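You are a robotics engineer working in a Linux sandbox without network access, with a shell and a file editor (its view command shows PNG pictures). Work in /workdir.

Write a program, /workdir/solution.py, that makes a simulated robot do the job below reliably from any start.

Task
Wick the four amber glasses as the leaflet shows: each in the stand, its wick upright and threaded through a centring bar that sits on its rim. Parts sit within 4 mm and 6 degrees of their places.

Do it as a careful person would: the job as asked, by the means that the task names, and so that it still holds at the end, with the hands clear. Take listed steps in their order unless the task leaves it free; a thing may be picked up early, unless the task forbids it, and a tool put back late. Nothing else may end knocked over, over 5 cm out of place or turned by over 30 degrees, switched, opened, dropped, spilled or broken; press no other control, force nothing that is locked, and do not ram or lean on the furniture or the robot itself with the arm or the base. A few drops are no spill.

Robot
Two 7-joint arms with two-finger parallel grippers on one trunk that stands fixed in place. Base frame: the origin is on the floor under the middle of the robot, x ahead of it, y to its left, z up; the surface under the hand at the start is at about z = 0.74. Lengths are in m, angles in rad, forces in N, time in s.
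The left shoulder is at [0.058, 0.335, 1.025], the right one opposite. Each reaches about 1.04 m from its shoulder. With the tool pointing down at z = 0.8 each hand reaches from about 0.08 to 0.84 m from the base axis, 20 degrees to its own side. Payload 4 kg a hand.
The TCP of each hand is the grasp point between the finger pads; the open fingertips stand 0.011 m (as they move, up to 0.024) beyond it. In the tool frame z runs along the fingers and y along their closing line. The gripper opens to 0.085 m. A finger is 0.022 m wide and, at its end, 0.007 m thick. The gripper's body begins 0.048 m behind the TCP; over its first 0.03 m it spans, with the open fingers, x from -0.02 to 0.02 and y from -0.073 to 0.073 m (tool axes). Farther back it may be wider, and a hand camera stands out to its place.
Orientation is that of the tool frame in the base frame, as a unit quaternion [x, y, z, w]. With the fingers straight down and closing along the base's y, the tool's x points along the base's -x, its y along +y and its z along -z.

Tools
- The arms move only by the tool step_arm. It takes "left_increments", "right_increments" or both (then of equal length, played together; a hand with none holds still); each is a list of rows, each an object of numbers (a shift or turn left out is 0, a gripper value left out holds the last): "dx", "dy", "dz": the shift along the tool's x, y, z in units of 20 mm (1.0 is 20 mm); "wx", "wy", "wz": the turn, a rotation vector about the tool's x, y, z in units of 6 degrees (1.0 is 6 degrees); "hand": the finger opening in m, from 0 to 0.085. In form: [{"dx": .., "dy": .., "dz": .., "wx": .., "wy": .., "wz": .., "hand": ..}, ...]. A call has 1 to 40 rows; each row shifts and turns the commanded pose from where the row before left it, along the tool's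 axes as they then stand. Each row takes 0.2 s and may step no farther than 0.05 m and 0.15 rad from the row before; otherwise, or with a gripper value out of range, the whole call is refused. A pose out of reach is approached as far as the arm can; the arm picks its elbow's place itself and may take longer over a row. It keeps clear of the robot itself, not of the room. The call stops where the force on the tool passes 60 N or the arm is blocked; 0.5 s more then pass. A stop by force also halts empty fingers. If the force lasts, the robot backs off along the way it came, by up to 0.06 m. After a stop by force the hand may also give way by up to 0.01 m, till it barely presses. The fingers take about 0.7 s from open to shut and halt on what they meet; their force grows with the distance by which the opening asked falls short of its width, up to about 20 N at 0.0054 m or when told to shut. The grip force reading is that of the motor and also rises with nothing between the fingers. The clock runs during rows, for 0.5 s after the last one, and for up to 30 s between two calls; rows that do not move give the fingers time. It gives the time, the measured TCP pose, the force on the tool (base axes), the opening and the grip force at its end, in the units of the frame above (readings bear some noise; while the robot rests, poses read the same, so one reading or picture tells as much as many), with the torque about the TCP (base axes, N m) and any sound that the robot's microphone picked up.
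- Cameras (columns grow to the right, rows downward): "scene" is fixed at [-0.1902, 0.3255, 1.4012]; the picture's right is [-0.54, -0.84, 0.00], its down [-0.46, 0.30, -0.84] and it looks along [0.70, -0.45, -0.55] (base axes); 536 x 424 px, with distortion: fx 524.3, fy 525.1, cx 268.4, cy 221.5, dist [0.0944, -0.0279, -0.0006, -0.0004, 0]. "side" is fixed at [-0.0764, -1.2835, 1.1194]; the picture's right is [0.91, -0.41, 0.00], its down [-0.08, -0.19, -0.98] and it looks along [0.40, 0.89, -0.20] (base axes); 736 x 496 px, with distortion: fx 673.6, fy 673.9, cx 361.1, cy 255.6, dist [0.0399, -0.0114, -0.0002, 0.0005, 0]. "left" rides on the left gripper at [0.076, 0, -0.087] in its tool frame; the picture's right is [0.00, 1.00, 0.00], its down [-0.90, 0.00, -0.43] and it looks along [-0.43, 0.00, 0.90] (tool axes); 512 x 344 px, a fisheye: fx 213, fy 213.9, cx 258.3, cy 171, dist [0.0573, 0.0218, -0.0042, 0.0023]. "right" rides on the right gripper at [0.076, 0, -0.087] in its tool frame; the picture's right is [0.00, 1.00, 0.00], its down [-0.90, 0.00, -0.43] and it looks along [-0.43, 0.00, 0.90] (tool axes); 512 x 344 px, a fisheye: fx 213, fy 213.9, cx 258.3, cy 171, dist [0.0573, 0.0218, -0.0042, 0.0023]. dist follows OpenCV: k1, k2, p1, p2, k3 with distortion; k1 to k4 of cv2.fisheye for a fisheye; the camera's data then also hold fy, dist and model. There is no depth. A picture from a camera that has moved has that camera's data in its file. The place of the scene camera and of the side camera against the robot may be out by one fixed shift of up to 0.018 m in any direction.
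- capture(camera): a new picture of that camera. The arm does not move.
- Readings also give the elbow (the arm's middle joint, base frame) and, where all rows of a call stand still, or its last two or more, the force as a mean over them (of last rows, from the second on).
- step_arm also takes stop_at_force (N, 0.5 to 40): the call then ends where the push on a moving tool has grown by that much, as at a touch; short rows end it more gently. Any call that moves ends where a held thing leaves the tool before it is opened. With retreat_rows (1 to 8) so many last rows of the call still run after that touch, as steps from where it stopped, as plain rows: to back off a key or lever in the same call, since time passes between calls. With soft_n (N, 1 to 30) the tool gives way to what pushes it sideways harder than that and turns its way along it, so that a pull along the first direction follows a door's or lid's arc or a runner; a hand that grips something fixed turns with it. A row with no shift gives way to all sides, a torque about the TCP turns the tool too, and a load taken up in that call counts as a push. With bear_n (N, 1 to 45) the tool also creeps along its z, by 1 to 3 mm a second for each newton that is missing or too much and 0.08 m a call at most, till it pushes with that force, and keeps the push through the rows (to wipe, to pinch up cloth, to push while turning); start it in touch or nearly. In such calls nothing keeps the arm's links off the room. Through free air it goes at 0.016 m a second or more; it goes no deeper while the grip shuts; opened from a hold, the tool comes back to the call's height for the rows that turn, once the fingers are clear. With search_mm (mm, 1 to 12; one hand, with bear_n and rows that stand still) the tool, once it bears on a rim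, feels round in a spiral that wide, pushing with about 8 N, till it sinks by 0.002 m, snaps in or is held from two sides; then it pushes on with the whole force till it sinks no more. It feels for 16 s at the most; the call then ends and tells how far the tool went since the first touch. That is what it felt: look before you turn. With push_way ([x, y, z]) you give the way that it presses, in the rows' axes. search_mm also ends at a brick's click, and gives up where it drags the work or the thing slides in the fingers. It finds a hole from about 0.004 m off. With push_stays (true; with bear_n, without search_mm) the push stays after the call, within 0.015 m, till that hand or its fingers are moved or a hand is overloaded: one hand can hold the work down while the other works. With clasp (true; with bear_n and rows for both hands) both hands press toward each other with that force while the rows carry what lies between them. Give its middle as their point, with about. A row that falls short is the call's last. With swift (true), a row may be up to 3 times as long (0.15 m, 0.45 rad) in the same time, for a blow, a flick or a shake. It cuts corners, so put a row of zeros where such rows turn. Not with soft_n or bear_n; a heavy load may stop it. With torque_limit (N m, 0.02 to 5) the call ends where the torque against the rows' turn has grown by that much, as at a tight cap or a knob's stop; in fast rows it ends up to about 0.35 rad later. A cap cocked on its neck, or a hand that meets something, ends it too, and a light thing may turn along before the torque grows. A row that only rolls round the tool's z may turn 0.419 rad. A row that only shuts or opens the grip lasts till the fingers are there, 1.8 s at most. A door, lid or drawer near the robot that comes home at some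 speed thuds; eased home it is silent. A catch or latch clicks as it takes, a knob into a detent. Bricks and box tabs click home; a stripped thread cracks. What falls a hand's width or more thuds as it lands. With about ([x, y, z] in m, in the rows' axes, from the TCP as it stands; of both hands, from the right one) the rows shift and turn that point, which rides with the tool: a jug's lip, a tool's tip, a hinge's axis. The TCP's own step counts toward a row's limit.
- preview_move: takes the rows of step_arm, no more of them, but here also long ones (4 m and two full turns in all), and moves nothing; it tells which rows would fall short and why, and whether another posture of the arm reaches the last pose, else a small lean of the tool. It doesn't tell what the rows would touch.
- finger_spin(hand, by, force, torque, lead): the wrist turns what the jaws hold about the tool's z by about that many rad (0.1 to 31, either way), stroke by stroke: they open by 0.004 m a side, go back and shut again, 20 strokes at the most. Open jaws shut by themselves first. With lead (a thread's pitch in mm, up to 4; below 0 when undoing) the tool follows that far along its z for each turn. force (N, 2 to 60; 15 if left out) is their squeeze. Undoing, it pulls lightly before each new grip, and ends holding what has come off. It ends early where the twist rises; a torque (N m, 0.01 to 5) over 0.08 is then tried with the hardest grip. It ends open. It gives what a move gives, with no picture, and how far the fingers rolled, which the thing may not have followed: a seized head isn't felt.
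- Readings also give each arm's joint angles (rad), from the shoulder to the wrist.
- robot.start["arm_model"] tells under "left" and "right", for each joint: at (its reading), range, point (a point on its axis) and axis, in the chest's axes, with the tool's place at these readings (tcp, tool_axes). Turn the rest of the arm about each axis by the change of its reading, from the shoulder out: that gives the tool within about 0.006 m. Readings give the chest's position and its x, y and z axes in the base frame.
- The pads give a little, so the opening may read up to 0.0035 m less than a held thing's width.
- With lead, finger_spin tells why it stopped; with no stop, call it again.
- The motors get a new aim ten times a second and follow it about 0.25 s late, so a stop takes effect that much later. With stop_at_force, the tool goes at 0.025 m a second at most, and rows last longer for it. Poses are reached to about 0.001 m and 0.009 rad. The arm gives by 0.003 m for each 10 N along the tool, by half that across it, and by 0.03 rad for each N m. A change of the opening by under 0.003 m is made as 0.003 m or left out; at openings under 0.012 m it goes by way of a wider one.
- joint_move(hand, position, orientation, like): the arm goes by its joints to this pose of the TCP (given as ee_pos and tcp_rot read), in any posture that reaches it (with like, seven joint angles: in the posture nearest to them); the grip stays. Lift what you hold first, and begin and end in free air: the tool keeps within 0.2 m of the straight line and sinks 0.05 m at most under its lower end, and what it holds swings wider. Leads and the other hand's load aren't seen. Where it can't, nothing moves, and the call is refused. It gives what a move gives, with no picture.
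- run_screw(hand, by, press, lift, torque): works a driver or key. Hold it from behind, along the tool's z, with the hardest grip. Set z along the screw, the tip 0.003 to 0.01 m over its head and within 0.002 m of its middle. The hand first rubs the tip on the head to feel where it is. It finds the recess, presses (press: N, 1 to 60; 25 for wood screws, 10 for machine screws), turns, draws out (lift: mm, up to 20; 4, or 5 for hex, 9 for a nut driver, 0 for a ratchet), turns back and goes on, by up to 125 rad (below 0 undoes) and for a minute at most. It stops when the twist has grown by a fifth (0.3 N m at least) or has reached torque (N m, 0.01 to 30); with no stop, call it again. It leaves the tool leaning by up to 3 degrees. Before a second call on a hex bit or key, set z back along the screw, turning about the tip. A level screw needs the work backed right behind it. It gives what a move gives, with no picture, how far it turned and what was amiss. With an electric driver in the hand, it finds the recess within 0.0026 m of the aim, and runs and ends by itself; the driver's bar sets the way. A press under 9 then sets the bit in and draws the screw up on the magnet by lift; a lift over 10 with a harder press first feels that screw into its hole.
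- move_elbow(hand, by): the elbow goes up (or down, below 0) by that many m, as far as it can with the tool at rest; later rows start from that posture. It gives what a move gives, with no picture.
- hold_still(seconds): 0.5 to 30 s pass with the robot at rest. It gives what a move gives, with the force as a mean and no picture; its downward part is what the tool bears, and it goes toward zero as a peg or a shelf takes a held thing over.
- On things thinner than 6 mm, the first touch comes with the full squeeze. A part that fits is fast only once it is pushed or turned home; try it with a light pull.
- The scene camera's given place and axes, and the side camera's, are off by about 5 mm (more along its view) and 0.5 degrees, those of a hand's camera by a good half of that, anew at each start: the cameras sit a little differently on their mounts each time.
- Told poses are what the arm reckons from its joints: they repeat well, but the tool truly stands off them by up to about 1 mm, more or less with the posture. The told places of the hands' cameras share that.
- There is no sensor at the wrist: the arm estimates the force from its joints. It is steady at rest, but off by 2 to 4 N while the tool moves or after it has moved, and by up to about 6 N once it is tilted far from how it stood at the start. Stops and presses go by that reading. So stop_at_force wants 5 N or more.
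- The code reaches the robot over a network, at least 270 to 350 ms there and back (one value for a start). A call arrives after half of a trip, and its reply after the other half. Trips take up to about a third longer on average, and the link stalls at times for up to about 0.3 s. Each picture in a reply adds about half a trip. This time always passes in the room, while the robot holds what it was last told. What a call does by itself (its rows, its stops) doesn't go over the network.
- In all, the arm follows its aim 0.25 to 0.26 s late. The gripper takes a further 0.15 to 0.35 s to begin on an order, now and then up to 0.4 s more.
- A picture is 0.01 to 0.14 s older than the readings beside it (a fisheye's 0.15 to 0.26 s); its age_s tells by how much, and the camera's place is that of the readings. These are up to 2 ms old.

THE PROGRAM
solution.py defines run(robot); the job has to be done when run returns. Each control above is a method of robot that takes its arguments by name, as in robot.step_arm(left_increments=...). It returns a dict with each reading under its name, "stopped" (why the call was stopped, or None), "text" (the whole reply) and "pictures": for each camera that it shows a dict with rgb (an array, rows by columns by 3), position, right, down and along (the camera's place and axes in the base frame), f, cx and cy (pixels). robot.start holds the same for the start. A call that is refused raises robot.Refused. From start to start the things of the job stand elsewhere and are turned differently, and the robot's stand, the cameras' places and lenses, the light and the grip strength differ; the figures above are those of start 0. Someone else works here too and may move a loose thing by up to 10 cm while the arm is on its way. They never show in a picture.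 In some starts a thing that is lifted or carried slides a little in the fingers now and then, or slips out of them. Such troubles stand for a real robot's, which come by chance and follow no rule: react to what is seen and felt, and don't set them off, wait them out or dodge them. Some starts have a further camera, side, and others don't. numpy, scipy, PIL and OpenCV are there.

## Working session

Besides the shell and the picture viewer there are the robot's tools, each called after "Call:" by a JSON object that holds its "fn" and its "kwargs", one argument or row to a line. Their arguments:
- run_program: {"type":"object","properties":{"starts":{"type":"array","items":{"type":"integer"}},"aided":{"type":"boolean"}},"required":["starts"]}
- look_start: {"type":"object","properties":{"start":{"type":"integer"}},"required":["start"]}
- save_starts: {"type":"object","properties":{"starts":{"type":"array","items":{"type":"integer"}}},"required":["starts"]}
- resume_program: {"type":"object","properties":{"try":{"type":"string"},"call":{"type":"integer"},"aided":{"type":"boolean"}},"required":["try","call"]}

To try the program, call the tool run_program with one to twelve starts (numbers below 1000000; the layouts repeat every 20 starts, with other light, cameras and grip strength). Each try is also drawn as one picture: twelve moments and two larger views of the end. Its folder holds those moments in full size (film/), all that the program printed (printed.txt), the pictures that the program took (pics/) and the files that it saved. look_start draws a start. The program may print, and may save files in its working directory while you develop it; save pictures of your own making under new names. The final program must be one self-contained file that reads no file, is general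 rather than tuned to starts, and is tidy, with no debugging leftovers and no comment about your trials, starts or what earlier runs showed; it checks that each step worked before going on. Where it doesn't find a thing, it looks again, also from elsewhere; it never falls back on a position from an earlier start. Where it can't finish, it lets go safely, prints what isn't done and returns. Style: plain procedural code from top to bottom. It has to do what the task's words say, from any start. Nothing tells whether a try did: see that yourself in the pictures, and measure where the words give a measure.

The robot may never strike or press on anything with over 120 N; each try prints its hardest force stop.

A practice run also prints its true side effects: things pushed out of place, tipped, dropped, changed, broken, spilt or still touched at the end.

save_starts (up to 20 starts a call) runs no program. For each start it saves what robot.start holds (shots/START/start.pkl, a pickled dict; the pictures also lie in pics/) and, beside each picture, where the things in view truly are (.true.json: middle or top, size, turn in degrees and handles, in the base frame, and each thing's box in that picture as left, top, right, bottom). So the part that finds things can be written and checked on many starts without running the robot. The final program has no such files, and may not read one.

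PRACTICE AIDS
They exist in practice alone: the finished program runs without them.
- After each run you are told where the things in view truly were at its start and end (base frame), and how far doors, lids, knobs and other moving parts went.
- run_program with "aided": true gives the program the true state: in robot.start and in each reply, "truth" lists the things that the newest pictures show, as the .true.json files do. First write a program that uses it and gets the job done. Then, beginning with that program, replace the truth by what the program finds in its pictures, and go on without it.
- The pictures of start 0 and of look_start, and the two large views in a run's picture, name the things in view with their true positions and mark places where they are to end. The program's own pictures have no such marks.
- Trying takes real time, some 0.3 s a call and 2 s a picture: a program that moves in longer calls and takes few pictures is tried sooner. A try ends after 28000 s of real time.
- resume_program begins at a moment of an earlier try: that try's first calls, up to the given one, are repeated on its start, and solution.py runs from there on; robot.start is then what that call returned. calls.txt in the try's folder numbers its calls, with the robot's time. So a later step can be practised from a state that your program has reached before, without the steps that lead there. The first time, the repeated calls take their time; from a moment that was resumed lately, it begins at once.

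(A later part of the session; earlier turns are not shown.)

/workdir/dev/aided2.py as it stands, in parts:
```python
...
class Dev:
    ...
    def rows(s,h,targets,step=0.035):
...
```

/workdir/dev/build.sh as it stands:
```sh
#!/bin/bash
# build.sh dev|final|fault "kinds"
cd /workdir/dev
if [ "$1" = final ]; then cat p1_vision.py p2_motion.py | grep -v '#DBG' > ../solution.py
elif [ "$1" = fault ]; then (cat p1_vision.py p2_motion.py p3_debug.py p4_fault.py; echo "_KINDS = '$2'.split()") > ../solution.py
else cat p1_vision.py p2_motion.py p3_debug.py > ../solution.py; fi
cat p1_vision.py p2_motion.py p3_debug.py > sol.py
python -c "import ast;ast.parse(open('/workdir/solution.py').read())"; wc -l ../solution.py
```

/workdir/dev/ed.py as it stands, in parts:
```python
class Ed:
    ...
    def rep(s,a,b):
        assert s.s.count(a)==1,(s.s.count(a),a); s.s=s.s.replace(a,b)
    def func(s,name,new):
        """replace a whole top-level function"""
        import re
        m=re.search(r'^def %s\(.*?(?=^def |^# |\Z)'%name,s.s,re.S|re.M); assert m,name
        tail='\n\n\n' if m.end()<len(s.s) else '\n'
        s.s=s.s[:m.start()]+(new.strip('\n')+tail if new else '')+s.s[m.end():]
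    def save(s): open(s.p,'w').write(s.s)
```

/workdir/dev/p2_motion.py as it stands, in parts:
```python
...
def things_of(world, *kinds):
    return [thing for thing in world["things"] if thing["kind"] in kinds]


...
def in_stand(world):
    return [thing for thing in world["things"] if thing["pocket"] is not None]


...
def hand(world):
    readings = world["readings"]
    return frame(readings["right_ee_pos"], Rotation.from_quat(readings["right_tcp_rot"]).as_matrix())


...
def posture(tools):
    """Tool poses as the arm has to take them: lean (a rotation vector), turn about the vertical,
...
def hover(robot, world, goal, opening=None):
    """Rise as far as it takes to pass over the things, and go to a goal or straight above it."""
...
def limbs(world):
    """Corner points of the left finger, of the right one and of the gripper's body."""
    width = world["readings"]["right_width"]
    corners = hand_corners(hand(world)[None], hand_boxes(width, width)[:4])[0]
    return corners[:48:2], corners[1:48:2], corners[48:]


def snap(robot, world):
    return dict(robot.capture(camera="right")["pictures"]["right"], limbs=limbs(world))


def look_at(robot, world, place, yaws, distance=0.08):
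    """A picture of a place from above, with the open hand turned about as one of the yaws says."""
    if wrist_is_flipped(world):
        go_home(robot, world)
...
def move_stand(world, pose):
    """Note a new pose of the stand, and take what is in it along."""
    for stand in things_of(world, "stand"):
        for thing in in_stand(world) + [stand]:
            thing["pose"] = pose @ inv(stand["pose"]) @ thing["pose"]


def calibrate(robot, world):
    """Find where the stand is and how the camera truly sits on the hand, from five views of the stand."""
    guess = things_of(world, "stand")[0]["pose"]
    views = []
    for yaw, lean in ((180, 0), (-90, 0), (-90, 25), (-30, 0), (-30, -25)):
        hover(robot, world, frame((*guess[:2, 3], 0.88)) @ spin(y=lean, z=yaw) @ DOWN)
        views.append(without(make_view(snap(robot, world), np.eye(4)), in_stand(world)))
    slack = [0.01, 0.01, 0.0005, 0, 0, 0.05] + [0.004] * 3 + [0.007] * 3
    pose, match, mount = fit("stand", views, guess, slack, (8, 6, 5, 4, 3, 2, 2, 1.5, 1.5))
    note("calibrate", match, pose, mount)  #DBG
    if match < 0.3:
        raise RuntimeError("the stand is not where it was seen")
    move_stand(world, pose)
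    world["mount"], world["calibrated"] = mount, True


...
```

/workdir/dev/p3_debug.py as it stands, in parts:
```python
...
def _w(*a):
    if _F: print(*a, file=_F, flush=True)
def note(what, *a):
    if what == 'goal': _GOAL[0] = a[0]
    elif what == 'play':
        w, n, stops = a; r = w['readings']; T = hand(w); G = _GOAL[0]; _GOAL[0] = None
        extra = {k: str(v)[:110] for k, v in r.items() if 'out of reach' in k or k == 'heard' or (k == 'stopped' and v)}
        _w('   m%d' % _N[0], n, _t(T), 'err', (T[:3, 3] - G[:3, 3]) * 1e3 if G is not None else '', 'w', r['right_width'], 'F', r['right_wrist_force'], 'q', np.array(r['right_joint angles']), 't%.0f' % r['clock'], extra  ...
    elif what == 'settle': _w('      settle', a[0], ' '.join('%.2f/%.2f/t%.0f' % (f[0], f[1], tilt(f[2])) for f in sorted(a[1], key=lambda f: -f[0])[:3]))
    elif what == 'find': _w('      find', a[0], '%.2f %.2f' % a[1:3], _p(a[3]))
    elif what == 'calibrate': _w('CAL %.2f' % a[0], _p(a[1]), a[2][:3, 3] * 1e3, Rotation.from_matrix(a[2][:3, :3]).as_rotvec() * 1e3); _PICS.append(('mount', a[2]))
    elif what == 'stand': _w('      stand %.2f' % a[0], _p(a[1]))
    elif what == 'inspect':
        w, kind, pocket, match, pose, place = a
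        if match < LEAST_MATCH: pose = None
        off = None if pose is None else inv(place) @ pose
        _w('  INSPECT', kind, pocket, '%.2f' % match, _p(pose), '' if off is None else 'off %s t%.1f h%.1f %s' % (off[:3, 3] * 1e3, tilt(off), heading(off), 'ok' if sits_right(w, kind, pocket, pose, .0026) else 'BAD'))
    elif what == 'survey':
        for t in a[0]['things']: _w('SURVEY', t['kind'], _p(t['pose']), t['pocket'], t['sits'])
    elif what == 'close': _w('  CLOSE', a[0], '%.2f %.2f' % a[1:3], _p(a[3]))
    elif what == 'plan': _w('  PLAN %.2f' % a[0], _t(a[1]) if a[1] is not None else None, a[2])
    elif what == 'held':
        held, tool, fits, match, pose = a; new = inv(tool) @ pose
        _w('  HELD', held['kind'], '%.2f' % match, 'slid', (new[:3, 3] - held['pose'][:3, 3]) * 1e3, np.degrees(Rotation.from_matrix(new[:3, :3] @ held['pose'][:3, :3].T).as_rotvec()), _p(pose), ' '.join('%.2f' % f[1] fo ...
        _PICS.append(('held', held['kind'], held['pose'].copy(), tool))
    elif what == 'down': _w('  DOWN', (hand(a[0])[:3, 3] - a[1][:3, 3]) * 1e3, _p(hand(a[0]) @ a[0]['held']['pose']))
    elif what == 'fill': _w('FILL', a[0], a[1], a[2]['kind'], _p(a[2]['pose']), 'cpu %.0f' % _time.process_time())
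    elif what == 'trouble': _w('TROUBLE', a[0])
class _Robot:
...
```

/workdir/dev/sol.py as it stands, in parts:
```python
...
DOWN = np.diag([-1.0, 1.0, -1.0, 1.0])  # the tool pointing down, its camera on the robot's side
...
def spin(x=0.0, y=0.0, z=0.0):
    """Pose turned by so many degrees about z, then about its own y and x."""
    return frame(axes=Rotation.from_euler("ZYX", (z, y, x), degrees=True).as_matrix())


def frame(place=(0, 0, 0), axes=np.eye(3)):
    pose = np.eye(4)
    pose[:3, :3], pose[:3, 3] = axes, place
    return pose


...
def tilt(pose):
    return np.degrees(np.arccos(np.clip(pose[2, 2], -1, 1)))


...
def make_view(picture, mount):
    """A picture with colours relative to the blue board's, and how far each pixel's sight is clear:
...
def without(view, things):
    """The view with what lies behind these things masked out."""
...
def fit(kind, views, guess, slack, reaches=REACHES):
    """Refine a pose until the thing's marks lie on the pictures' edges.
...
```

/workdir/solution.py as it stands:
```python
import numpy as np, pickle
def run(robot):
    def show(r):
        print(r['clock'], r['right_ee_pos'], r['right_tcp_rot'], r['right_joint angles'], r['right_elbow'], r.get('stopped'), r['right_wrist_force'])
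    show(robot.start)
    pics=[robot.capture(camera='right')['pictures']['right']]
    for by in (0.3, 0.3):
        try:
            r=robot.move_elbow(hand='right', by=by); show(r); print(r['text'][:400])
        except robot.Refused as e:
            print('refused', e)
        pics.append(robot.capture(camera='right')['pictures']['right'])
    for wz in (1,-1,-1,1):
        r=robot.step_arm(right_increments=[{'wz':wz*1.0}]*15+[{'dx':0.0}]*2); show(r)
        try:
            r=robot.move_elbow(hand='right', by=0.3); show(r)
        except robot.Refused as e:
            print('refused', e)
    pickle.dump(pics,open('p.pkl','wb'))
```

```bash
cd /workdir/dev && cat ed.py && python - <<'E'
from ed import Ed
e=Ed('p2_motion.py')
e.func('play','''def heed(world, readings):
    """Keep a call's readings. Gives True after a touch that was asked for; any other stop is trouble."""
    world["readings"], stopped = readings, readings["stopped"]
    note("play", world, 0, None)  #DBG
    if stopped and "left the tool" in stopped:
        world["held"] = None
    if stopped and "as was asked" not in stopped:
        raise RuntimeError(stopped)
    return bool(stopped)


def play(robot, world, rows, **stops):
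    """Play rows on the right arm, up to a touch that was asked for. Gives whether there was one."""
    for first in range(0, len(rows), 40):
        if heed(world, robot.step_arm(right_increments=rows[first:first + 40], **stops)):
            return True
    return False
''')
e.func('snap','''def snap(robot, world):
    """A picture of the hand's camera, with the elbow up: the arm reckons the hand's place alike in a like posture."""
    if abs(world["readings"]["right_joint angles"][2]) > 0.6 and tilt(hand(world) @ DOWN) < 35:
        note("elbow")  #DBG
        heed(world, robot.move_elbow(hand="right", by=0.3))
    return dict(robot.capture(camera="right")["pictures"]["right"], limbs=limbs(world))
''')
e.func('calibrate','''def calibrate(robot, world, distant):
    """Find where the stand is and how the camera truly sits on the hand, from distant pictures and five close ones."""
    guess = things_of(world, "stand")[0]["pose"]
    close = []
    for yaw, lean in ((180, 0), (-90, 0), (-90, 25), (-30, 0), (-30, -25)):
        hover(robot, world, frame((*guess[:2, 3], 0.88)) @ spin(y=lean, z=yaw) @ DOWN)
        close.append(snap(robot, world))
    views = [without(make_view(picture, np.eye(4)), in_stand(world)) for picture in distant + close]
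    slack = [0.01, 0.01, 0.0005, 0, 0, 0.05] + [0.004] * 3 + [0.007] * 3
    pose, match, mount = fit("stand", views, guess, slack, (8, 6, 5, 4, 3, 2, 2, 1.5, 1.5))
    note("calibrate", match, pose, mount)  #DBG
    if match < 0.3:
        raise RuntimeError("the stand is not where it was seen")
    move_stand(world, pose)
    world["mount"], world["calibrated"] = mount, True
''')
e.rep("        calibrate(robot, world)\n","        calibrate(robot, world, pictures)\n")
e.save()
e=Ed('p3_debug.py')
e.rep("    elif what == 'trouble'","    elif what == 'elbow': _w('   ELBOW')\n    elif what == 'trouble'")
e.save()
E
diff p2_v29.py p2_motion.py; ./build.sh dev; awk 'length>120' p2_motion.py; cat p4_fault.py
```

```text
class Ed:
    def __init__(s,p): s.p=p; s.s=open(p).read()
    def rep(s,a,b):
        assert s.s.count(a)==1,(s.s.count(a),a); s.s=s.s.replace(a,b)
    def func(s,name,new):
        """replace a whole top-level function"""
        import re
        m=re.search(r'^def %s\(.*?(?=^def |^# |\Z)'%name,s.s,re.S|re.M); assert m,name
        tail='\n\n\n' if m.end()<len(s.s) else '\n'
        s.s=s.s[:m.start()]+(new.strip('\n')+tail if new else '')+s.s[m.end():]
    def save(s): open(s.p,'w').write(s.s)
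136a137,147
> def heed(world, readings):
>     """Keep a call's readings. Gives True after a touch that was asked for; any other stop is trouble."""
>     world["readings"], stopped = readings, readings["stopped"]
>     note("play", world, 0, None)  #DBG
>     if stopped and "left the tool" in stopped:
>         world["held"] = None
>     if stopped and "as was asked" not in stopped:
>         raise RuntimeError(stopped)
>     return bool(stopped)
> 
> 
138c149
<     """Play rows on the right arm. Gives True after a touch that was asked for; any other stop is trouble."""
---
>     """Play rows on the right arm, up to a touch that was asked for. Gives whether there was one."""
140,147c151
<         world["readings"] = robot.step_arm(right_increments=rows[first:first + 40], **stops)
<         note("play", world, len(rows), stops)  #DBG
<         stopped = world["readings"]["stopped"]
<         if stopped and "left the tool" in stopped:
<             world["held"] = None
<         if stopped and "as was asked" not in stopped:
<             raise RuntimeError(stopped)
<         if stopped:
---
>         if heed(world, robot.step_arm(right_increments=rows[first:first + 40], **stops)):
243a248,251
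>     """A picture of the hand's camera, with the elbow up: the arm reckons the hand's place alike in a like posture."""
>     if abs(world["readings"]["right_joint angles"][2]) > 0.6 and tilt(hand(world) @ DOWN) < 35:
>         note("elbow")  #DBG
>         heed(world, robot.move_elbow(hand="right", by=0.3))
280,281c288,289
< def calibrate(robot, world):
<     """Find where the stand is and how the camera truly sits on the hand, from five views of the stand."""
---
> def calibrate(robot, world, distant):
>     """Find where the stand is and how the camera truly sits on the hand, from distant pictures and five close ones."""
283c291
<     views = []
---
>     close = []
286c294,295
<         views.append(without(make_view(snap(robot, world), np.eye(4)), in_stand(world)))
---
>         close.append(snap(robot, world))
>     views = [without(make_view(picture, np.eye(4)), in_stand(world)) for picture in distant + close]
394c403
<         calibrate(robot, world)
---
>         calibrate(robot, world, pictures)
1288 ../solution.py


# practice only: drop a part on purpose to exercise the recovery
_play = play
_S = {'rng': None, 'n': {}, 'at': {}}
def play(robot, world, rows, **stops):
    if _S['rng'] is None:
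        _S['rng'] = np.random.default_rng(int(robot.start['pictures']['right']['rgb'].astype(np.int64).sum()))
        _S['at'] = {k: int(_S['rng'].integers(1, 5)) for k in _KINDS}
    held, rng = world['held'], _S['rng']
    side = norm(np.sum([[r.get('dx', 0), r.get('dy', 0), r.get('dz', 0)] for r in rows[:1]], 0) @ hand(world)[:2, :3].T)
    if held is not None and not stops and len(rows) >= 7 and side > 0.3:
        k = held['kind']; _S['n'][k] = _S['n'].get(k, 0) + 1
        if _S['n'][k] == _S['at'].get(k):
            i = int(rng.integers(int(0.45 * (len(rows) - 2)), len(rows) - 3))
            rows = [dict(r) for r in rows[:min(i + 4, len(rows) - 1)]]
            rows[i]['hand'] = min(world['readings']['right_width'] + 0.012, OPEN)
            _play(robot, world, rows); world['held'] = None
            _w('INJECT', k, _t(hand(world)))
            raise RuntimeError('injected drop of ' + k)
    return _play(robot, world, rows, **stops)
```

Call:
{"fn": "run_program", "kwargs": {
  "starts": [338,244,235,193,243,298,318,339,313,307,314,303],
  "aided": true
}}

```text
start 338: the program ran to its end; ended at 808 s after 342 calls; force stops 0; side effects: none; picture: runs/040_start338/film.png
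truly, at the start (base frame, m): amber glass middle [0.356, 0.141, 0.777], turned -37.0 degrees; long wick middle [0.503, -0.385, 0.792], turned -90.0 degrees; centring bar middle [0.246, -0.202, 0.756], turned -110.0 degrees; amber glass middle [0.287, -0.013, 0.777], turned -103.0 degrees; long wick middle [0.503, -0.46, 0.792], turned -90.0 degrees; centring bar middle [0.32, -0.546, 0.756], turned 88.0 degrees; amber glass middle [0.455, 0.058, 0.777], turned 1.0 degrees; long wick middle [0.433, -0.385, 0.792], turned -90.0 degrees; centring bar middle [0.431, -0.535, 0.756], turned 101.0 degrees; amber glass middle [0.486, 0.214, 0.777], turned 48.0 degrees; long wick middle [0.433, -0.46, 0.792], turned -90.0 degrees; centring bar middle [0.592, -0.433, 0.747], turned 102.0 degrees; pouring stand middle [0.468, -0.17, 0.763], turned -90.0 degrees; blue work board middle [0.403, -0.17, 0.744], turned -90.0 degrees; candle batch leaflet middle [0.721, -0.162, 0.873], turned -99.0 degrees
truly, at the end (base frame, m): amber glass middle [0.468, -0.131, 0.793], turned -82.0 degrees; long wick middle [0.468, -0.131, 0.814], turned -90.0 degrees; centring bar middle [0.467, -0.052, 0.822], turned 0.0 degrees; amber glass middle [0.467, -0.209, 0.793], turned -109.0 degrees; long wick middle [0.466, -0.21, 0.814], turned -90.0 degrees; centring bar middle [0.467, -0.21, 0.822], turned 0.0 degrees; amber glass middle [0.468, -0.286, 0.793], turned -29.0 degrees; long wick middle [0.468, -0.053, 0.814], turned -90.0 degrees; centring bar middle [0.467, -0.132, 0.822], turned 0.0 degrees; amber glass middle [0.467, -0.052, 0.793], turned 3.0 degrees; long wick middle [0.467, -0.287, 0.814], turned -154.0 degrees; centring bar middle [0.467, -0.286, 0.822], turned 0.0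 degrees; pouring stand middle [0.468, -0.17, 0.763], turned -90.0 degrees; blue work board middle [0.403, -0.17, 0.744], turned -90.0 degrees; candle batch leaflet middle [0.721, -0.162, 0.873], turned -99.0 degrees
Looking again: a glass is not where it was seen
Not done: nothing
VERDICT GOOD glass 1.0/0 1.0/0 0.3/0 1.4/0 | wick 1.0/0 2.2/0 0.0/0 0.0/1 | bar 1.4/0 1.4/0 1.4/0 1.4/0

start 244: the program ran to its end; ended at 699 s after 296 calls; force stops 0; side effects: none; picture: runs/040_start244/film.png
truly, at the start (base frame, m): amber glass middle [0.46, 0.215, 0.777], turned -177.0 degrees; long wick middle [0.553, -0.335, 0.792], turned -90.0 degrees; centring bar middle [0.409, -0.207, 0.756], turned -144.0 degrees; amber glass middle [0.553, 0.267, 0.777], turned -52.0 degrees; long wick middle [0.553, -0.41, 0.792], turned -90.0 degrees; centring bar middle [0.4, -0.144, 0.756], turned 158.0 degrees; amber glass middle [0.418, 0.124, 0.777], turned 139.0 degrees; long wick middle [0.483, -0.335, 0.792], turned -90.0 degrees; centring bar middle [0.359, -0.083, 0.756], turned 165.0 degrees; amber glass middle [0.537, 0.175, 0.777], turned -18.0 degrees; long wick middle [0.483, -0.41, 0.792], turned -90.0 degrees; centring bar middle [0.418, -0.451, 0.756], turned -68.0 degrees; blue work board middle [0.453, -0.12, 0.744], turned -90.0 degrees; pouring stand middle [0.518, -0.12, 0.763], turned -90.0 degrees; candle batch leaflet middle [0.758, -0.073, 0.873], turned -88.0 degrees
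truly, at the end (base frame, m): amber glass middle [0.519, -0.081, 0.793], turned 138.0 degrees; long wick middle [0.519, -0.081, 0.814], turned -60.0 degrees; centring bar middle [0.519, -0.159, 0.822], turned 180.0 degrees; amber glass middle [0.519, -0.003, 0.793], turned -6.0 degrees; long wick middle [0.518, -0.238, 0.814], turned -90.0 degrees; centring bar middle [0.519, -0.081, 0.822], turned 180.0 degrees; amber glass middle [0.517, -0.238, 0.793], turned 139.0 degrees; long wick middle [0.518, -0.002, 0.814], turned -90.0 degrees; centring bar middle [0.519, -0.003, 0.822], turned 180.0 degrees; amber glass middle [0.518, -0.159, 0.793], turned -18.0 degrees; long wick middle [0.518, -0.159, 0.814], turned -90.0 degrees; centring bar middle [0.517, -0.239, 0.822], turned 180.0 degrees; pouring stand middle [0.518, -0.12, 0.763], turned -90.0 degrees; blue work board middle [0.453, -0.12, 0.744], turned -90.0 degrees; candle batch leaflet middle [0.758, -0.073, 0.873], turned -88.0 degrees
Not done: nothing
VERDICT GOOD glass 1.4/0 0.3/0 1.0/0 1.0/0 | wick 1.0/1 0.0/0 1.0/0 1.0/0 | bar 2.2/0 1.0/0 1.0/0 1.0/0

start 235: the program ran to its end; ended at 811 s after 343 calls; force stops 0; side effects: none; picture: runs/040_start235/film.png
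truly, at the start (base frame, m): amber glass middle [0.556, 0.189, 0.777], turned 73.0 degrees; long wick middle [0.503, -0.385, 0.792], turned -90.0 degrees; centring bar middle [0.314, -0.033, 0.756], turned -65.0 degrees; amber glass middle [0.504, 0.105, 0.777], turned 127.0 degrees; long wick middle [0.503, -0.46, 0.792], turned -90.0 degrees; centring bar middle [0.332, -0.537, 0.756], turned 155.0 degrees; amber glass middle [0.384, -0.011, 0.777], turned 97.0 degrees; long wick middle [0.433, -0.385, 0.792], turned -90.0 degrees; centring bar middle [0.56, -0.527, 0.756], turned -75.0 degrees; amber glass middle [0.309, 0.1, 0.777], turned -102.0 degrees; long wick middle [0.433, -0.46, 0.792], turned -90.0 degrees; centring bar middle [0.248, -0.408, 0.756], turned 87.0 degrees; pouring stand middle [0.468, -0.17, 0.763], turned -90.0 degrees; blue work board middle [0.403, -0.17, 0.744], turned -90.0 degrees; candle batch leaflet middle [0.709, -0.088, 0.873], turned -97.0 degrees
truly, at the end (base frame, m): amber glass middle [0.467, -0.053, 0.793], turned 13.0 degrees; long wick middle [0.468, -0.132, 0.814], turned -45.0 degrees; centring bar middle [0.467, -0.054, 0.822], turned 0.0 degrees; amber glass middle [0.467, -0.209, 0.793], turned 128.0 degrees; long wick middle [0.469, -0.288, 0.814], turned -130.0 degrees; centring bar middle [0.468, -0.131, 0.822], turned -180.0 degrees; amber glass middle [0.468, -0.287, 0.793], turned 96.0 degrees; long wick middle [0.468, -0.053, 0.814], turned -90.0 degrees; centring bar middle [0.469, -0.288, 0.822], turned 0.0 degrees; amber glass middle [0.468, -0.13, 0.793], turned -60.0 degrees; long wick middle [0.467, -0.211, 0.814], turned -90.0 degrees; centring bar middle [0.467, -0.21, 0.822], turned 0.0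 degrees; pouring stand middle [0.468, -0.17, 0.763], turned -90.0 degrees; blue work board middle [0.403, -0.17, 0.744], turned -90.0 degrees; candle batch leaflet middle [0.709, -0.088, 0.873], turned -97.0 degrees
Looking again: stopped in row 5 (right hand): the held thing left the tool; the commanded pose is now the measured one
Looking again: stopped in row 6 (right hand): the held thing left the tool; the commanded pose is now the measured one
Not done: nothing
VERDICT GOOD glass 0.3/0 1.0/0 1.0/0 1.0/0 | wick 1.4/0 2.2/0 1.0/0 0.0/3 | bar 1.4/0 1.4/0 0.2/0 1.4/0

start 193: the program ran to its end; ended at 721 s after 306 calls; force stops 0; side effects: none; picture: runs/040_start193/film.png
truly, at the start (base frame, m): amber glass middle [0.492, 0.242, 0.774], turned -158.0 degrees; long wick middle [0.603, -0.385, 0.792], turned -90.0 degrees; centring bar middle [0.446, -0.511, 0.756], turned -167.0 degrees; amber glass middle [0.396, 0.041, 0.777], turned -4.0 degrees; long wick middle [0.603, -0.46, 0.792], turned -90.0 degrees; centring bar middle [0.353, -0.097, 0.753], turned 154.0 degrees; amber glass middle [0.558, 0.139, 0.777], turned 75.0 degrees; long wick middle [0.533, -0.385, 0.792], turned -90.0 degrees; centring bar middle [0.447, -0.455, 0.756], turned -44.0 degrees; amber glass middle [0.443, -0.042, 0.777], turned -33.0 degrees; long wick middle [0.533, -0.46, 0.792], turned -90.0 degrees; centring bar middle [0.653, -0.474, 0.756], turned -47.0 degrees; pouring stand middle [0.568, -0.17, 0.763], turned -90.0 degrees; blue work board middle [0.503, -0.17, 0.744], turned -90.0 degrees; candle batch leaflet middle [0.802, -0.204, 0.873], turned -92.0 degrees
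truly, at the end (base frame, m): amber glass middle [0.567, -0.054, 0.793], turned -114.0 degrees; long wick middle [0.568, -0.132, 0.814], turned -90.0 degrees; centring bar middle [0.568, -0.209, 0.822], turned -180.0 degrees; amber glass middle [0.568, -0.209, 0.793], turned -4.0 degrees; long wick middle [0.568, -0.209, 0.814], turned -90.0 degrees; centring bar middle [0.568, -0.054, 0.822], turned 0.0 degrees; amber glass middle [0.568, -0.131, 0.793], turned 120.0 degrees; long wick middle [0.568, -0.054, 0.814], turned -45.0 degrees; centring bar middle [0.569, -0.133, 0.822], turned -180.0 degrees; amber glass middle [0.568, -0.288, 0.793], turned -33.0 degrees; long wick middle [0.568, -0.288, 0.814], turned -90.0 degrees; centring bar middle [0.568, -0.288, 0.822], turned -180.0 degrees; pouring stand middle [0.568, -0.17, 0.763], turned -90.0 degrees; blue work board middle [0.503, -0.17, 0.744], turned -90.0 degrees; candle batch leaflet middle [0.802, -0.204, 0.873], turned -92.0 degrees
Looking again: the fingers did not close on the bar
Not done: nothing
VERDICT GOOD glass 1.0/0 0.3/0 0.3/0 1.4/0 | wick 1.0/1 0.0/0 1.0/1 1.0/1 | bar 1.0/0 0.2/0 2.2/0 1.0/0

start 243: the program ran to its end; ended at 628 s after 270 calls; force stops 0; side effects: none; picture: runs/040_start243/film.png
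truly, at the start (base frame, m): amber glass middle [0.472, 0.213, 0.777], turned 51.0 degrees; long wick middle [0.603, -0.385, 0.792], turned -90.0 degrees; centring bar middle [0.42, -0.261, 0.756], turned -54.0 degrees; amber glass middle [0.415, 0.118, 0.777], turned 76.0 degrees; long wick middle [0.603, -0.46, 0.792], turned -90.0 degrees; centring bar middle [0.382, -0.145, 0.756], turned 93.0 degrees; amber glass middle [0.464, -0.143, 0.777], turned 131.0 degrees; long wick middle [0.533, -0.385, 0.792], turned -90.0 degrees; centring bar middle [0.399, -0.542, 0.756], turned -80.0 degrees; amber glass middle [0.418, -0.042, 0.777], turned -133.0 degrees; long wick middle [0.533, -0.46, 0.792], turned -90.0 degrees; centring bar middle [0.67, -0.491, 0.752], turned 135.0 degrees; blue work board middle [0.503, -0.17, 0.744], turned -90.0 degrees; pouring stand middle [0.568, -0.17, 0.763], turned -90.0 degrees
truly, at the end (base frame, m): amber glass middle [0.568, -0.053, 0.793], turned 51.0 degrees; long wick middle [0.568, -0.053, 0.814], turned -90.0 degrees; centring bar middle [0.568, -0.131, 0.822], turned -180.0 degrees; amber glass middle [0.568, -0.132, 0.793], turned 31.0 degrees; long wick middle [0.568, -0.208, 0.814], turned -90.0 degrees; centring bar middle [0.567, -0.053, 0.822], turned -180.0 degrees; amber glass middle [0.568, -0.287, 0.793], turned 132.0 degrees; long wick middle [0.568, -0.132, 0.814], turned -59.0 degrees; centring bar middle [0.568, -0.207, 0.822], turned -180.0 degrees; amber glass middle [0.568, -0.208, 0.793], turned -133.0 degrees; long wick middle [0.568, -0.286, 0.814], turned -90.0 degrees; centring bar middle [0.568, -0.285, 0.822], turned -180.0 degrees; pouring stand middle [0.568, -0.17, 0.763], turned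 -90.0 degrees; blue work board middle [0.503, -0.17, 0.744], turned -90.0 degrees; candle batch leaflet middle [0.824, -0.206, 0.873], turned -93.0 degrees
Not done: nothing
VERDICT GOOD glass 0.3/0 1.0/0 1.0/0 0.3/0 | wick 1.0/2 1.0/1 1.0/2 0.0/0 | bar 2.0/0 2.0/0 0.2/0 1.0/0

start 298: the program ran to its end; ended at 800 s after 321 calls; force stops 0; side effects: none; picture: runs/040_start298/film.png
truly, at the start (base frame, m): amber glass middle [0.356, 0.141, 0.777], turned -37.0 degrees; long wick middle [0.503, -0.385, 0.792], turned -90.0 degrees; centring bar middle [0.246, -0.202, 0.756], turned -110.0 degrees; amber glass middle [0.287, -0.013, 0.777], turned -103.0 degrees; long wick middle [0.503, -0.46, 0.792], turned -90.0 degrees; centring bar middle [0.32, -0.546, 0.756], turned 88.0 degrees; amber glass middle [0.455, 0.058, 0.777], turned 1.0 degrees; long wick middle [0.433, -0.385, 0.792], turned -90.0 degrees; centring bar middle [0.431, -0.535, 0.756], turned 102.0 degrees; amber glass middle [0.486, 0.214, 0.777], turned 48.0 degrees; long wick middle [0.433, -0.46, 0.792], turned -90.0 degrees; centring bar middle [0.592, -0.433, 0.747], turned 102.0 degrees; pouring stand middle [0.468, -0.17, 0.763], turned -90.0 degrees; candle batch leaflet middle [0.721, -0.161, 0.873], turned -99.0 degrees; blue work board middle [0.403, -0.17, 0.744], turned -90.0 degrees
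truly, at the end (base frame, m): amber glass middle [0.467, -0.132, 0.793], turned -90.0 degrees; long wick middle [0.469, -0.053, 0.814], turned -90.0 degrees; centring bar middle [0.468, -0.053, 0.822], turned 180.0 degrees; amber glass middle [0.467, -0.288, 0.793], turned -103.0 degrees; long wick middle [0.469, -0.208, 0.814], turned -90.0 degrees; centring bar middle [0.469, -0.208, 0.822], turned -180.0 degrees; amber glass middle [0.469, -0.208, 0.793], turned 1.0 degrees; long wick middle [0.468, -0.132, 0.814], turned -60.0 degrees; centring bar middle [0.468, -0.132, 0.822], turned 0.0 degrees; amber glass middle [0.468, -0.053, 0.793], turned 48.0 degrees; long wick middle [0.467, -0.288, 0.814], turned -116.0 degrees; centring bar middle [0.468, -0.289, 0.822], turned 0.0 degrees; pouring stand middle [0.468, -0.17, 0.763], turned -90.0 degrees; blue work board middle [0.403, -0.17, 0.744], turned -90.0 degrees; candle batch leaflet middle [0.721, -0.161, 0.873], turned -99.0 degrees
Looking again: stopped in row 5 (right hand): the held thing left the tool; the commanded pose is now the measured one
Not done: nothing
VERDICT GOOD glass 1.4/0 1.4/0 1.4/0 0.3/0 | wick 1.4/1 1.4/0 1.0/0 1.0/0 | bar 2.0/0 1.4/0 1.0/0 0.2/0

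start 318: the program ran to its end; ended at 747 s after 314 calls; force stops 0; side effects: none; picture: runs/040_start318/film.png
truly, at the start (base frame, m): amber glass middle [0.356, 0.141, 0.777], turned -37.0 degrees; long wick middle [0.503, -0.385, 0.792], turned -90.0 degrees; centring bar middle [0.246, -0.202, 0.756], turned -110.0 degrees; amber glass middle [0.287, -0.013, 0.777], turned -103.0 degrees; long wick middle [0.503, -0.46, 0.792], turned -90.0 degrees; centring bar middle [0.32, -0.546, 0.756], turned 88.0 degrees; amber glass middle [0.455, 0.058, 0.777], turned 1.0 degrees; long wick middle [0.433, -0.385, 0.792], turned -90.0 degrees; centring bar middle [0.431, -0.535, 0.756], turned 101.0 degrees; amber glass middle [0.486, 0.214, 0.777], turned 48.0 degrees; long wick middle [0.433, -0.46, 0.792], turned -90.0 degrees; centring bar middle [0.592, -0.433, 0.747], turned 102.0 degrees; pouring stand middle [0.468, -0.17, 0.763], turned -90.0 degrees; candle batch leaflet middle [0.721, -0.162, 0.873], turned -99.0 degrees; blue work board middle [0.403, -0.17, 0.744], turned -90.0 degrees
truly, at the end (base frame, m): amber glass middle [0.468, -0.131, 0.793], turned -82.0 degrees; long wick middle [0.467, -0.131, 0.814], turned -90.0 degrees; centring bar middle [0.469, -0.053, 0.822], turned 180.0 degrees; amber glass middle [0.468, -0.287, 0.793], turned -104.0 degrees; long wick middle [0.468, -0.209, 0.814], turned -90.0 degrees; centring bar middle [0.468, -0.209, 0.822], turned 0.0 degrees; amber glass middle [0.468, -0.209, 0.793], turned 1.0 degrees; long wick middle [0.469, -0.053, 0.814], turned -58.0 degrees; centring bar middle [0.467, -0.13, 0.822], turned 0.0 degrees; amber glass middle [0.468, -0.053, 0.793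], turned 100.0 degrees; long wick middle [0.469, -0.287, 0.814], turned -90.0 degrees; centring bar middle [0.469, -0.287, 0.822], turned -1.0 degrees; pouring stand middle [0.468, -0.17, 0.763], turned -90.0 degrees; blue work board middle [0.403, -0.17, 0.744], turned -90.0 degrees; candle batch leaflet middle [0.721, -0.162, 0.873], turned -99.0 degrees
Looking again: a glass is not where it was seen
Not done: nothing
VERDICT GOOD glass 0.3/0 0.3/0 0.3/0 0.3/0 | wick 1.0/0 0.0/0 1.0/0 1.0/0 | bar 1.0/0 0.2/0 1.4/0 1.0/0

start 339: the program ran to its end; ended at 776 s after 324 calls; force stops 0; side effects: none; picture: runs/040_start339/film.png
truly, at the start (base frame, m): amber glass middle [0.539, 0.092, 0.777], turned -72.0 degrees; long wick middle [0.503, -0.385, 0.792], turned -90.0 degrees; centring bar middle [0.206, -0.343, 0.747], turned 103.0 degrees; amber glass middle [0.332, -0.162, 0.777], turned -75.0 degrees; long wick middle [0.503, -0.46, 0.792], turned -90.0 degrees; centring bar middle [0.249, -0.077, 0.756], turned 100.0 degrees; amber glass middle [0.485, 0.204, 0.777], turned -93.0 degrees; long wick middle [0.433, -0.385, 0.792], turned -90.0 degrees; centring bar middle [0.371, -0.258, 0.756], turned -157.0 degrees; amber glass middle [0.337, 0.097, 0.777], turned -158.0 degrees; long wick middle [0.433, -0.46, 0.792], turned -90.0 degrees; centring bar middle [0.26, -0.524, 0.756], turned -87.0 degrees; pouring stand middle [0.468, -0.17, 0.763], turned -90.0 degrees; candle batch leaflet middle [0.704, -0.174, 0.873], turned -87.0 degrees; blue work board middle [0.403, -0.17, 0.744], turned -90.0 degrees
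truly, at the end (base frame, m): amber glass middle [0.467, -0.21, 0.793], turned -71.0 degrees; long wick middle [0.467, -0.054, 0.814], turned -90.0 degrees; centring bar middle [0.468, -0.287, 0.822], turned -180.0 degrees; amber glass middle [0.469, -0.287, 0.793], turned -75.0 degrees; long wick middle [0.468, -0.287, 0.814], turned -90.0 degrees; centring bar middle [0.466, -0.13, 0.822], turned 180.0 degrees; amber glass middle [0.468, -0.053, 0.793], turned -139.0 degrees; long wick middle [0.467, -0.131, 0.814], turned -90.0 degrees; centring bar middle [0.468, -0.054, 0.822], turned 180.0 degrees; amber glass middle [0.467, -0.132, 0.793], turned -113.0 degrees; long wick middle [0.467, -0.21, 0.814], turned -89.0 degrees; centring bar middle [0.467, -0.21, 0.822], turned -180.0 degrees; pouring stand middle [0.468, -0.17, 0.763], turned -90.0 degrees; blue work board middle [0.403, -0.17, 0.744], turned -90.0 degrees; candle batch leaflet middle [0.704, -0.174, 0.873], turned -87.0 degrees
Looking again: stopped in row 4 (right hand): the held thing left the tool; the commanded pose is now the measured one
Not done: nothing
VERDICT GOOD glass 1.0/0 1.4/0 1.4/0 0.3/0 | wick 0.0/0 1.4/1 1.0/1 1.4/0 | bar 0.2/0 1.4/0 2.2/0 1.0/0

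start 313: the program ran to its end; ended at 663 s after 275 calls; force stops 0; side effects: none; picture: runs/040_start313/film.png
truly, at the start (base frame, m): amber glass middle [0.492, 0.242, 0.774], turned -158.0 degrees; long wick middle [0.603, -0.385, 0.792], turned -90.0 degrees; centring bar middle [0.446, -0.511, 0.756], turned -167.0 degrees; amber glass middle [0.396, 0.041, 0.777], turned -4.0 degrees; long wick middle [0.603, -0.46, 0.792], turned -90.0 degrees; centring bar middle [0.353, -0.097, 0.753], turned 154.0 degrees; amber glass middle [0.558, 0.139, 0.777], turned 75.0 degrees; long wick middle [0.533, -0.385, 0.792], turned -90.0 degrees; centring bar middle [0.447, -0.455, 0.756], turned -44.0 degrees; amber glass middle [0.443, -0.042, 0.777], turned -33.0 degrees; long wick middle [0.533, -0.46, 0.792], turned -90.0 degrees; centring bar middle [0.653, -0.474, 0.756], turned -47.0 degrees; pouring stand middle [0.568, -0.17, 0.763], turned -90.0 degrees; blue work board middle [0.503, -0.17, 0.744], turned -90.0 degrees; candle batch leaflet middle [0.802, -0.204, 0.873], turned -92.0 degrees
truly, at the end (base frame, m): amber glass middle [0.568, -0.054, 0.793], turned -94.0 degrees; long wick middle [0.568, -0.055, 0.814], turned -90.0 degrees; centring bar middle [0.568, -0.21, 0.822], turned -180.0 degrees; amber glass middle [0.568, -0.209, 0.793], turned -4.0 degrees; long wick middle [0.568, -0.288, 0.814], turned -90.0 degrees; centring bar middle [0.568, -0.054, 0.822], turned -180.0 degrees; amber glass middle [0.568, -0.13, 0.793], turned 30.0 degrees; long wick middle [0.568, -0.131, 0.814], turned -64.0 degrees; centring bar middle [0.567, -0.13, 0.822], turned -180.0 degrees; amber glass middle [0.568, -0.287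, 0.793], turned -33.0 degrees; long wick middle [0.569, -0.21, 0.814], turned -116.0 degrees; centring bar middle [0.568, -0.287, 0.822], turned 0.0 degrees; pouring stand middle [0.568, -0.17, 0.763], turned -90.0 degrees; blue work board middle [0.503, -0.17, 0.744], turned -90.0 degrees; candle batch leaflet middle [0.802, -0.204, 0.873], turned -92.0 degrees
Not done: nothing
VERDICT GOOD glass 0.3/0 0.3/0 1.0/0 1.0/0 | wick 1.0/1 1.4/1 0.0/2 2.0/0 | bar 0.2/0 1.0/0 1.4/0 1.0/0

start 307: the program ran to its end; ended at 705 s after 299 calls; force stops 0; side effects: none; picture: runs/040_start307/film.png
truly, at the start (base frame, m): amber glass middle [0.374, 0.109, 0.777], turned -110.0 degrees; long wick middle [0.503, -0.385, 0.792], turned -90.0 degrees; centring bar middle [0.262, -0.347, 0.756], turned -39.0 degrees; amber glass middle [0.575, 0.142, 0.774], turned 81.0 degrees; long wick middle [0.503, -0.46, 0.792], turned -90.0 degrees; centring bar middle [0.246, -0.165, 0.756], turned -72.0 degrees; amber glass middle [0.487, 0.177, 0.777], turned 15.0 degrees; long wick middle [0.433, -0.385, 0.792], turned -90.0 degrees; centring bar middle [0.367, -0.451, 0.756], turned -145.0 degrees; amber glass middle [0.343, -0.087, 0.777], turned -15.0 degrees; long wick middle [0.433, -0.46, 0.792], turned -90.0 degrees; centring bar middle [0.367, -0.538, 0.756], turned 37.0 degrees; pouring stand middle [0.468, -0.17, 0.763], turned -90.0 degrees; blue work board middle [0.403, -0.17, 0.744], turned -90.0 degrees; candle batch leaflet middle [0.699, -0.235, 0.873], turned -91.0 degrees
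truly, at the end (base frame, m): amber glass middle [0.468, -0.207, 0.793], turned -110.0 degrees; long wick middle [0.468, -0.052, 0.814], turned -90.0 degrees; centring bar middle [0.469, -0.288, 0.822], turned 0.0 degrees; amber glass middle [0.467, -0.052, 0.793], turned 16.0 degrees; long wick middle [0.468, -0.208, 0.814], turned -90.0 degrees; centring bar middle [0.467, -0.052, 0.822], turned 1.0 degrees; amber glass middle [0.467, -0.13, 0.793], turned -30.0 degrees; long wick middle [0.468, -0.129, 0.814], turned -90.0 degrees; centring bar middle [0.468, -0.13, 0.822], turned 0.0 degrees; amber glass middle [0.468, -0.287, 0.793], turned -25.0 degrees; long wick middle [0.468, -0.287, 0.814], turned -91.0 degrees; centring bar middle [0.468, -0.208, 0.822], turned 0.0 degrees; pouring stand middle [0.468, -0.17, 0.763], turned -90.0 degrees; blue work board middle [0.403, -0.17, 0.744], turned -90.0 degrees; candle batch leaflet middle [0.699, -0.235, 0.873], turned -91.0 degrees
Looking again: a glass is not where it was seen
Not done: nothing
VERDICT GOOD glass 0.3/0 2.0/0 1.4/0 1.4/0 | wick 0.0/1 1.0/0 2.0/1 1.0/0 | bar 1.4/0 1.0/0 1.0/0 1.4/1

start 314: the program ran to its end; ended at 619 s after 264 calls; force stops 0; side effects: none; picture: runs/040_start314/film.png
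truly, at the start (base frame, m): amber glass middle [0.382, -0.221, 0.777], turned -11.0 degrees; long wick middle [0.553, -0.385, 0.792], turned -90.0 degrees; centring bar middle [0.597, -0.339, 0.756], turned 87.0 degrees; amber glass middle [0.595, 0.144, 0.777], turned 130.0 degrees; long wick middle [0.553, -0.46, 0.792], turned -90.0 degrees; centring bar middle [0.334, -0.099, 0.756], turned 10.0 degrees; amber glass middle [0.42, 0.202, 0.777], turned 165.0 degrees; long wick middle [0.483, -0.385, 0.792], turned -90.0 degrees; centring bar middle [0.615, -0.509, 0.752], turned -41.0 degrees; amber glass middle [0.379, -0.035, 0.777], turned 46.0 degrees; long wick middle [0.483, -0.46, 0.792], turned -90.0 degrees; centring bar middle [0.531, -0.535, 0.756], turned -66.0 degrees; pouring stand middle [0.518, -0.17, 0.763], turned -90.0 degrees; blue work board middle [0.453, -0.17, 0.744], turned -90.0 degrees; candle batch leaflet middle [0.764, -0.154, 0.873], turned -97.0 degrees
truly, at the end (base frame, m): amber glass middle [0.519, -0.286, 0.793], turned -11.0 degrees; long wick middle [0.518, -0.053, 0.814], turned -90.0 degrees; centring bar middle [0.518, -0.131, 0.822], turned 0.0 degrees; amber glass middle [0.518, -0.054, 0.793], turned 130.0 degrees; long wick middle [0.52, -0.286, 0.814], turned -90.0 degrees; centring bar middle [0.517, -0.053, 0.822], turned 0.0 degrees; amber glass middle [0.517, -0.13, 0.793], turned 120.0 degrees; long wick middle [0.517, -0.131, 0.814], turned -90.0 degrees; centring bar middle [0.52, -0.287, 0.822], turned -179.0 degrees; amber glass middle [0.519, -0.208, 0.793], turned 46.0 degrees; long wick middle [0.519, -0.208, 0.814], turned -90.0 degrees; centring bar middle [0.519, -0.209, 0.822], turned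 180.0 degrees; pouring stand middle [0.518, -0.17, 0.763], turned -90.0 degrees; blue work board middle [0.453, -0.17, 0.744], turned -90.0 degrees; candle batch leaflet middle [0.764, -0.154, 0.873], turned -97.0 degrees
Not done: nothing
VERDICT GOOD glass 1.4/0 1.4/0 1.4/0 1.0/0 | wick 2.2/2 1.4/0 1.0/0 0.0/0 | bar 2.0/1 1.0/0 0.2/0 1.0/0

start 303: the program ran to its end; ended at 672 s after 294 calls; force stops 0; side effects: none; picture: runs/040_start303/film.png
truly, at the start (base frame, m): amber glass middle [0.472, 0.213, 0.777], turned 51.0 degrees; long wick middle [0.603, -0.385, 0.792], turned -90.0 degrees; centring bar middle [0.42, -0.261, 0.756], turned -54.0 degrees; amber glass middle [0.415, 0.118, 0.777], turned 76.0 degrees; long wick middle [0.603, -0.46, 0.792], turned -90.0 degrees; centring bar middle [0.382, -0.145, 0.756], turned 93.0 degrees; amber glass middle [0.464, -0.143, 0.777], turned 131.0 degrees; long wick middle [0.533, -0.385, 0.792], turned -90.0 degrees; centring bar middle [0.399, -0.542, 0.756], turned -80.0 degrees; amber glass middle [0.418, -0.042, 0.777], turned -133.0 degrees; long wick middle [0.533, -0.46, 0.792], turned -90.0 degrees; centring bar middle [0.67, -0.491, 0.752], turned 135.0 degrees; pouring stand middle [0.568, -0.17, 0.763], turned -90.0 degrees; blue work board middle [0.503, -0.17, 0.744], turned -90.0 degrees; candle batch leaflet middle [0.824, -0.206, 0.873], turned -93.0 degrees
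truly, at the end (base frame, m): amber glass middle [0.568, -0.053, 0.793], turned 50.0 degrees; long wick middle [0.568, -0.131, 0.814], turned -60.0 degrees; centring bar middle [0.568, -0.131, 0.822], turned 0.0 degrees; amber glass middle [0.568, -0.132, 0.793], turned 31.0 degrees; long wick middle [0.566, -0.208, 0.814], turned -90.0 degrees; centring bar middle [0.569, -0.052, 0.822], turned 180.0 degrees; amber glass middle [0.568, -0.287, 0.793], turned 132.0 degrees; long wick middle [0.569, -0.052, 0.814], turned -90.0 degrees; centring bar middle [0.567, -0.208, 0.822], turned 180.0 degrees; amber glass middle [0.567, -0.209, 0.793], turned -133.0 degrees; long wick middle [0.569, -0.287, 0.814], turned -75.0 degrees; centring bar middle [0.568, -0.286, 0.822], turned 0.0 degrees; pouring stand middle [0.568, -0.17, 0.763], turned -90.0 degrees; blue work board middle [0.503, -0.17, 0.744], turned -90.0 degrees; candle batch leaflet middle [0.824, -0.206, 0.873], turned -93.0 degrees
Not done: nothing
VERDICT GOOD glass 0.3/0 1.0/0 1.0/0 0.3/0 | wick 1.0/0 2.2/0 0.0/0 1.4/0 | bar 1.0/0 1.4/0 0.2/0 1.4/0
```

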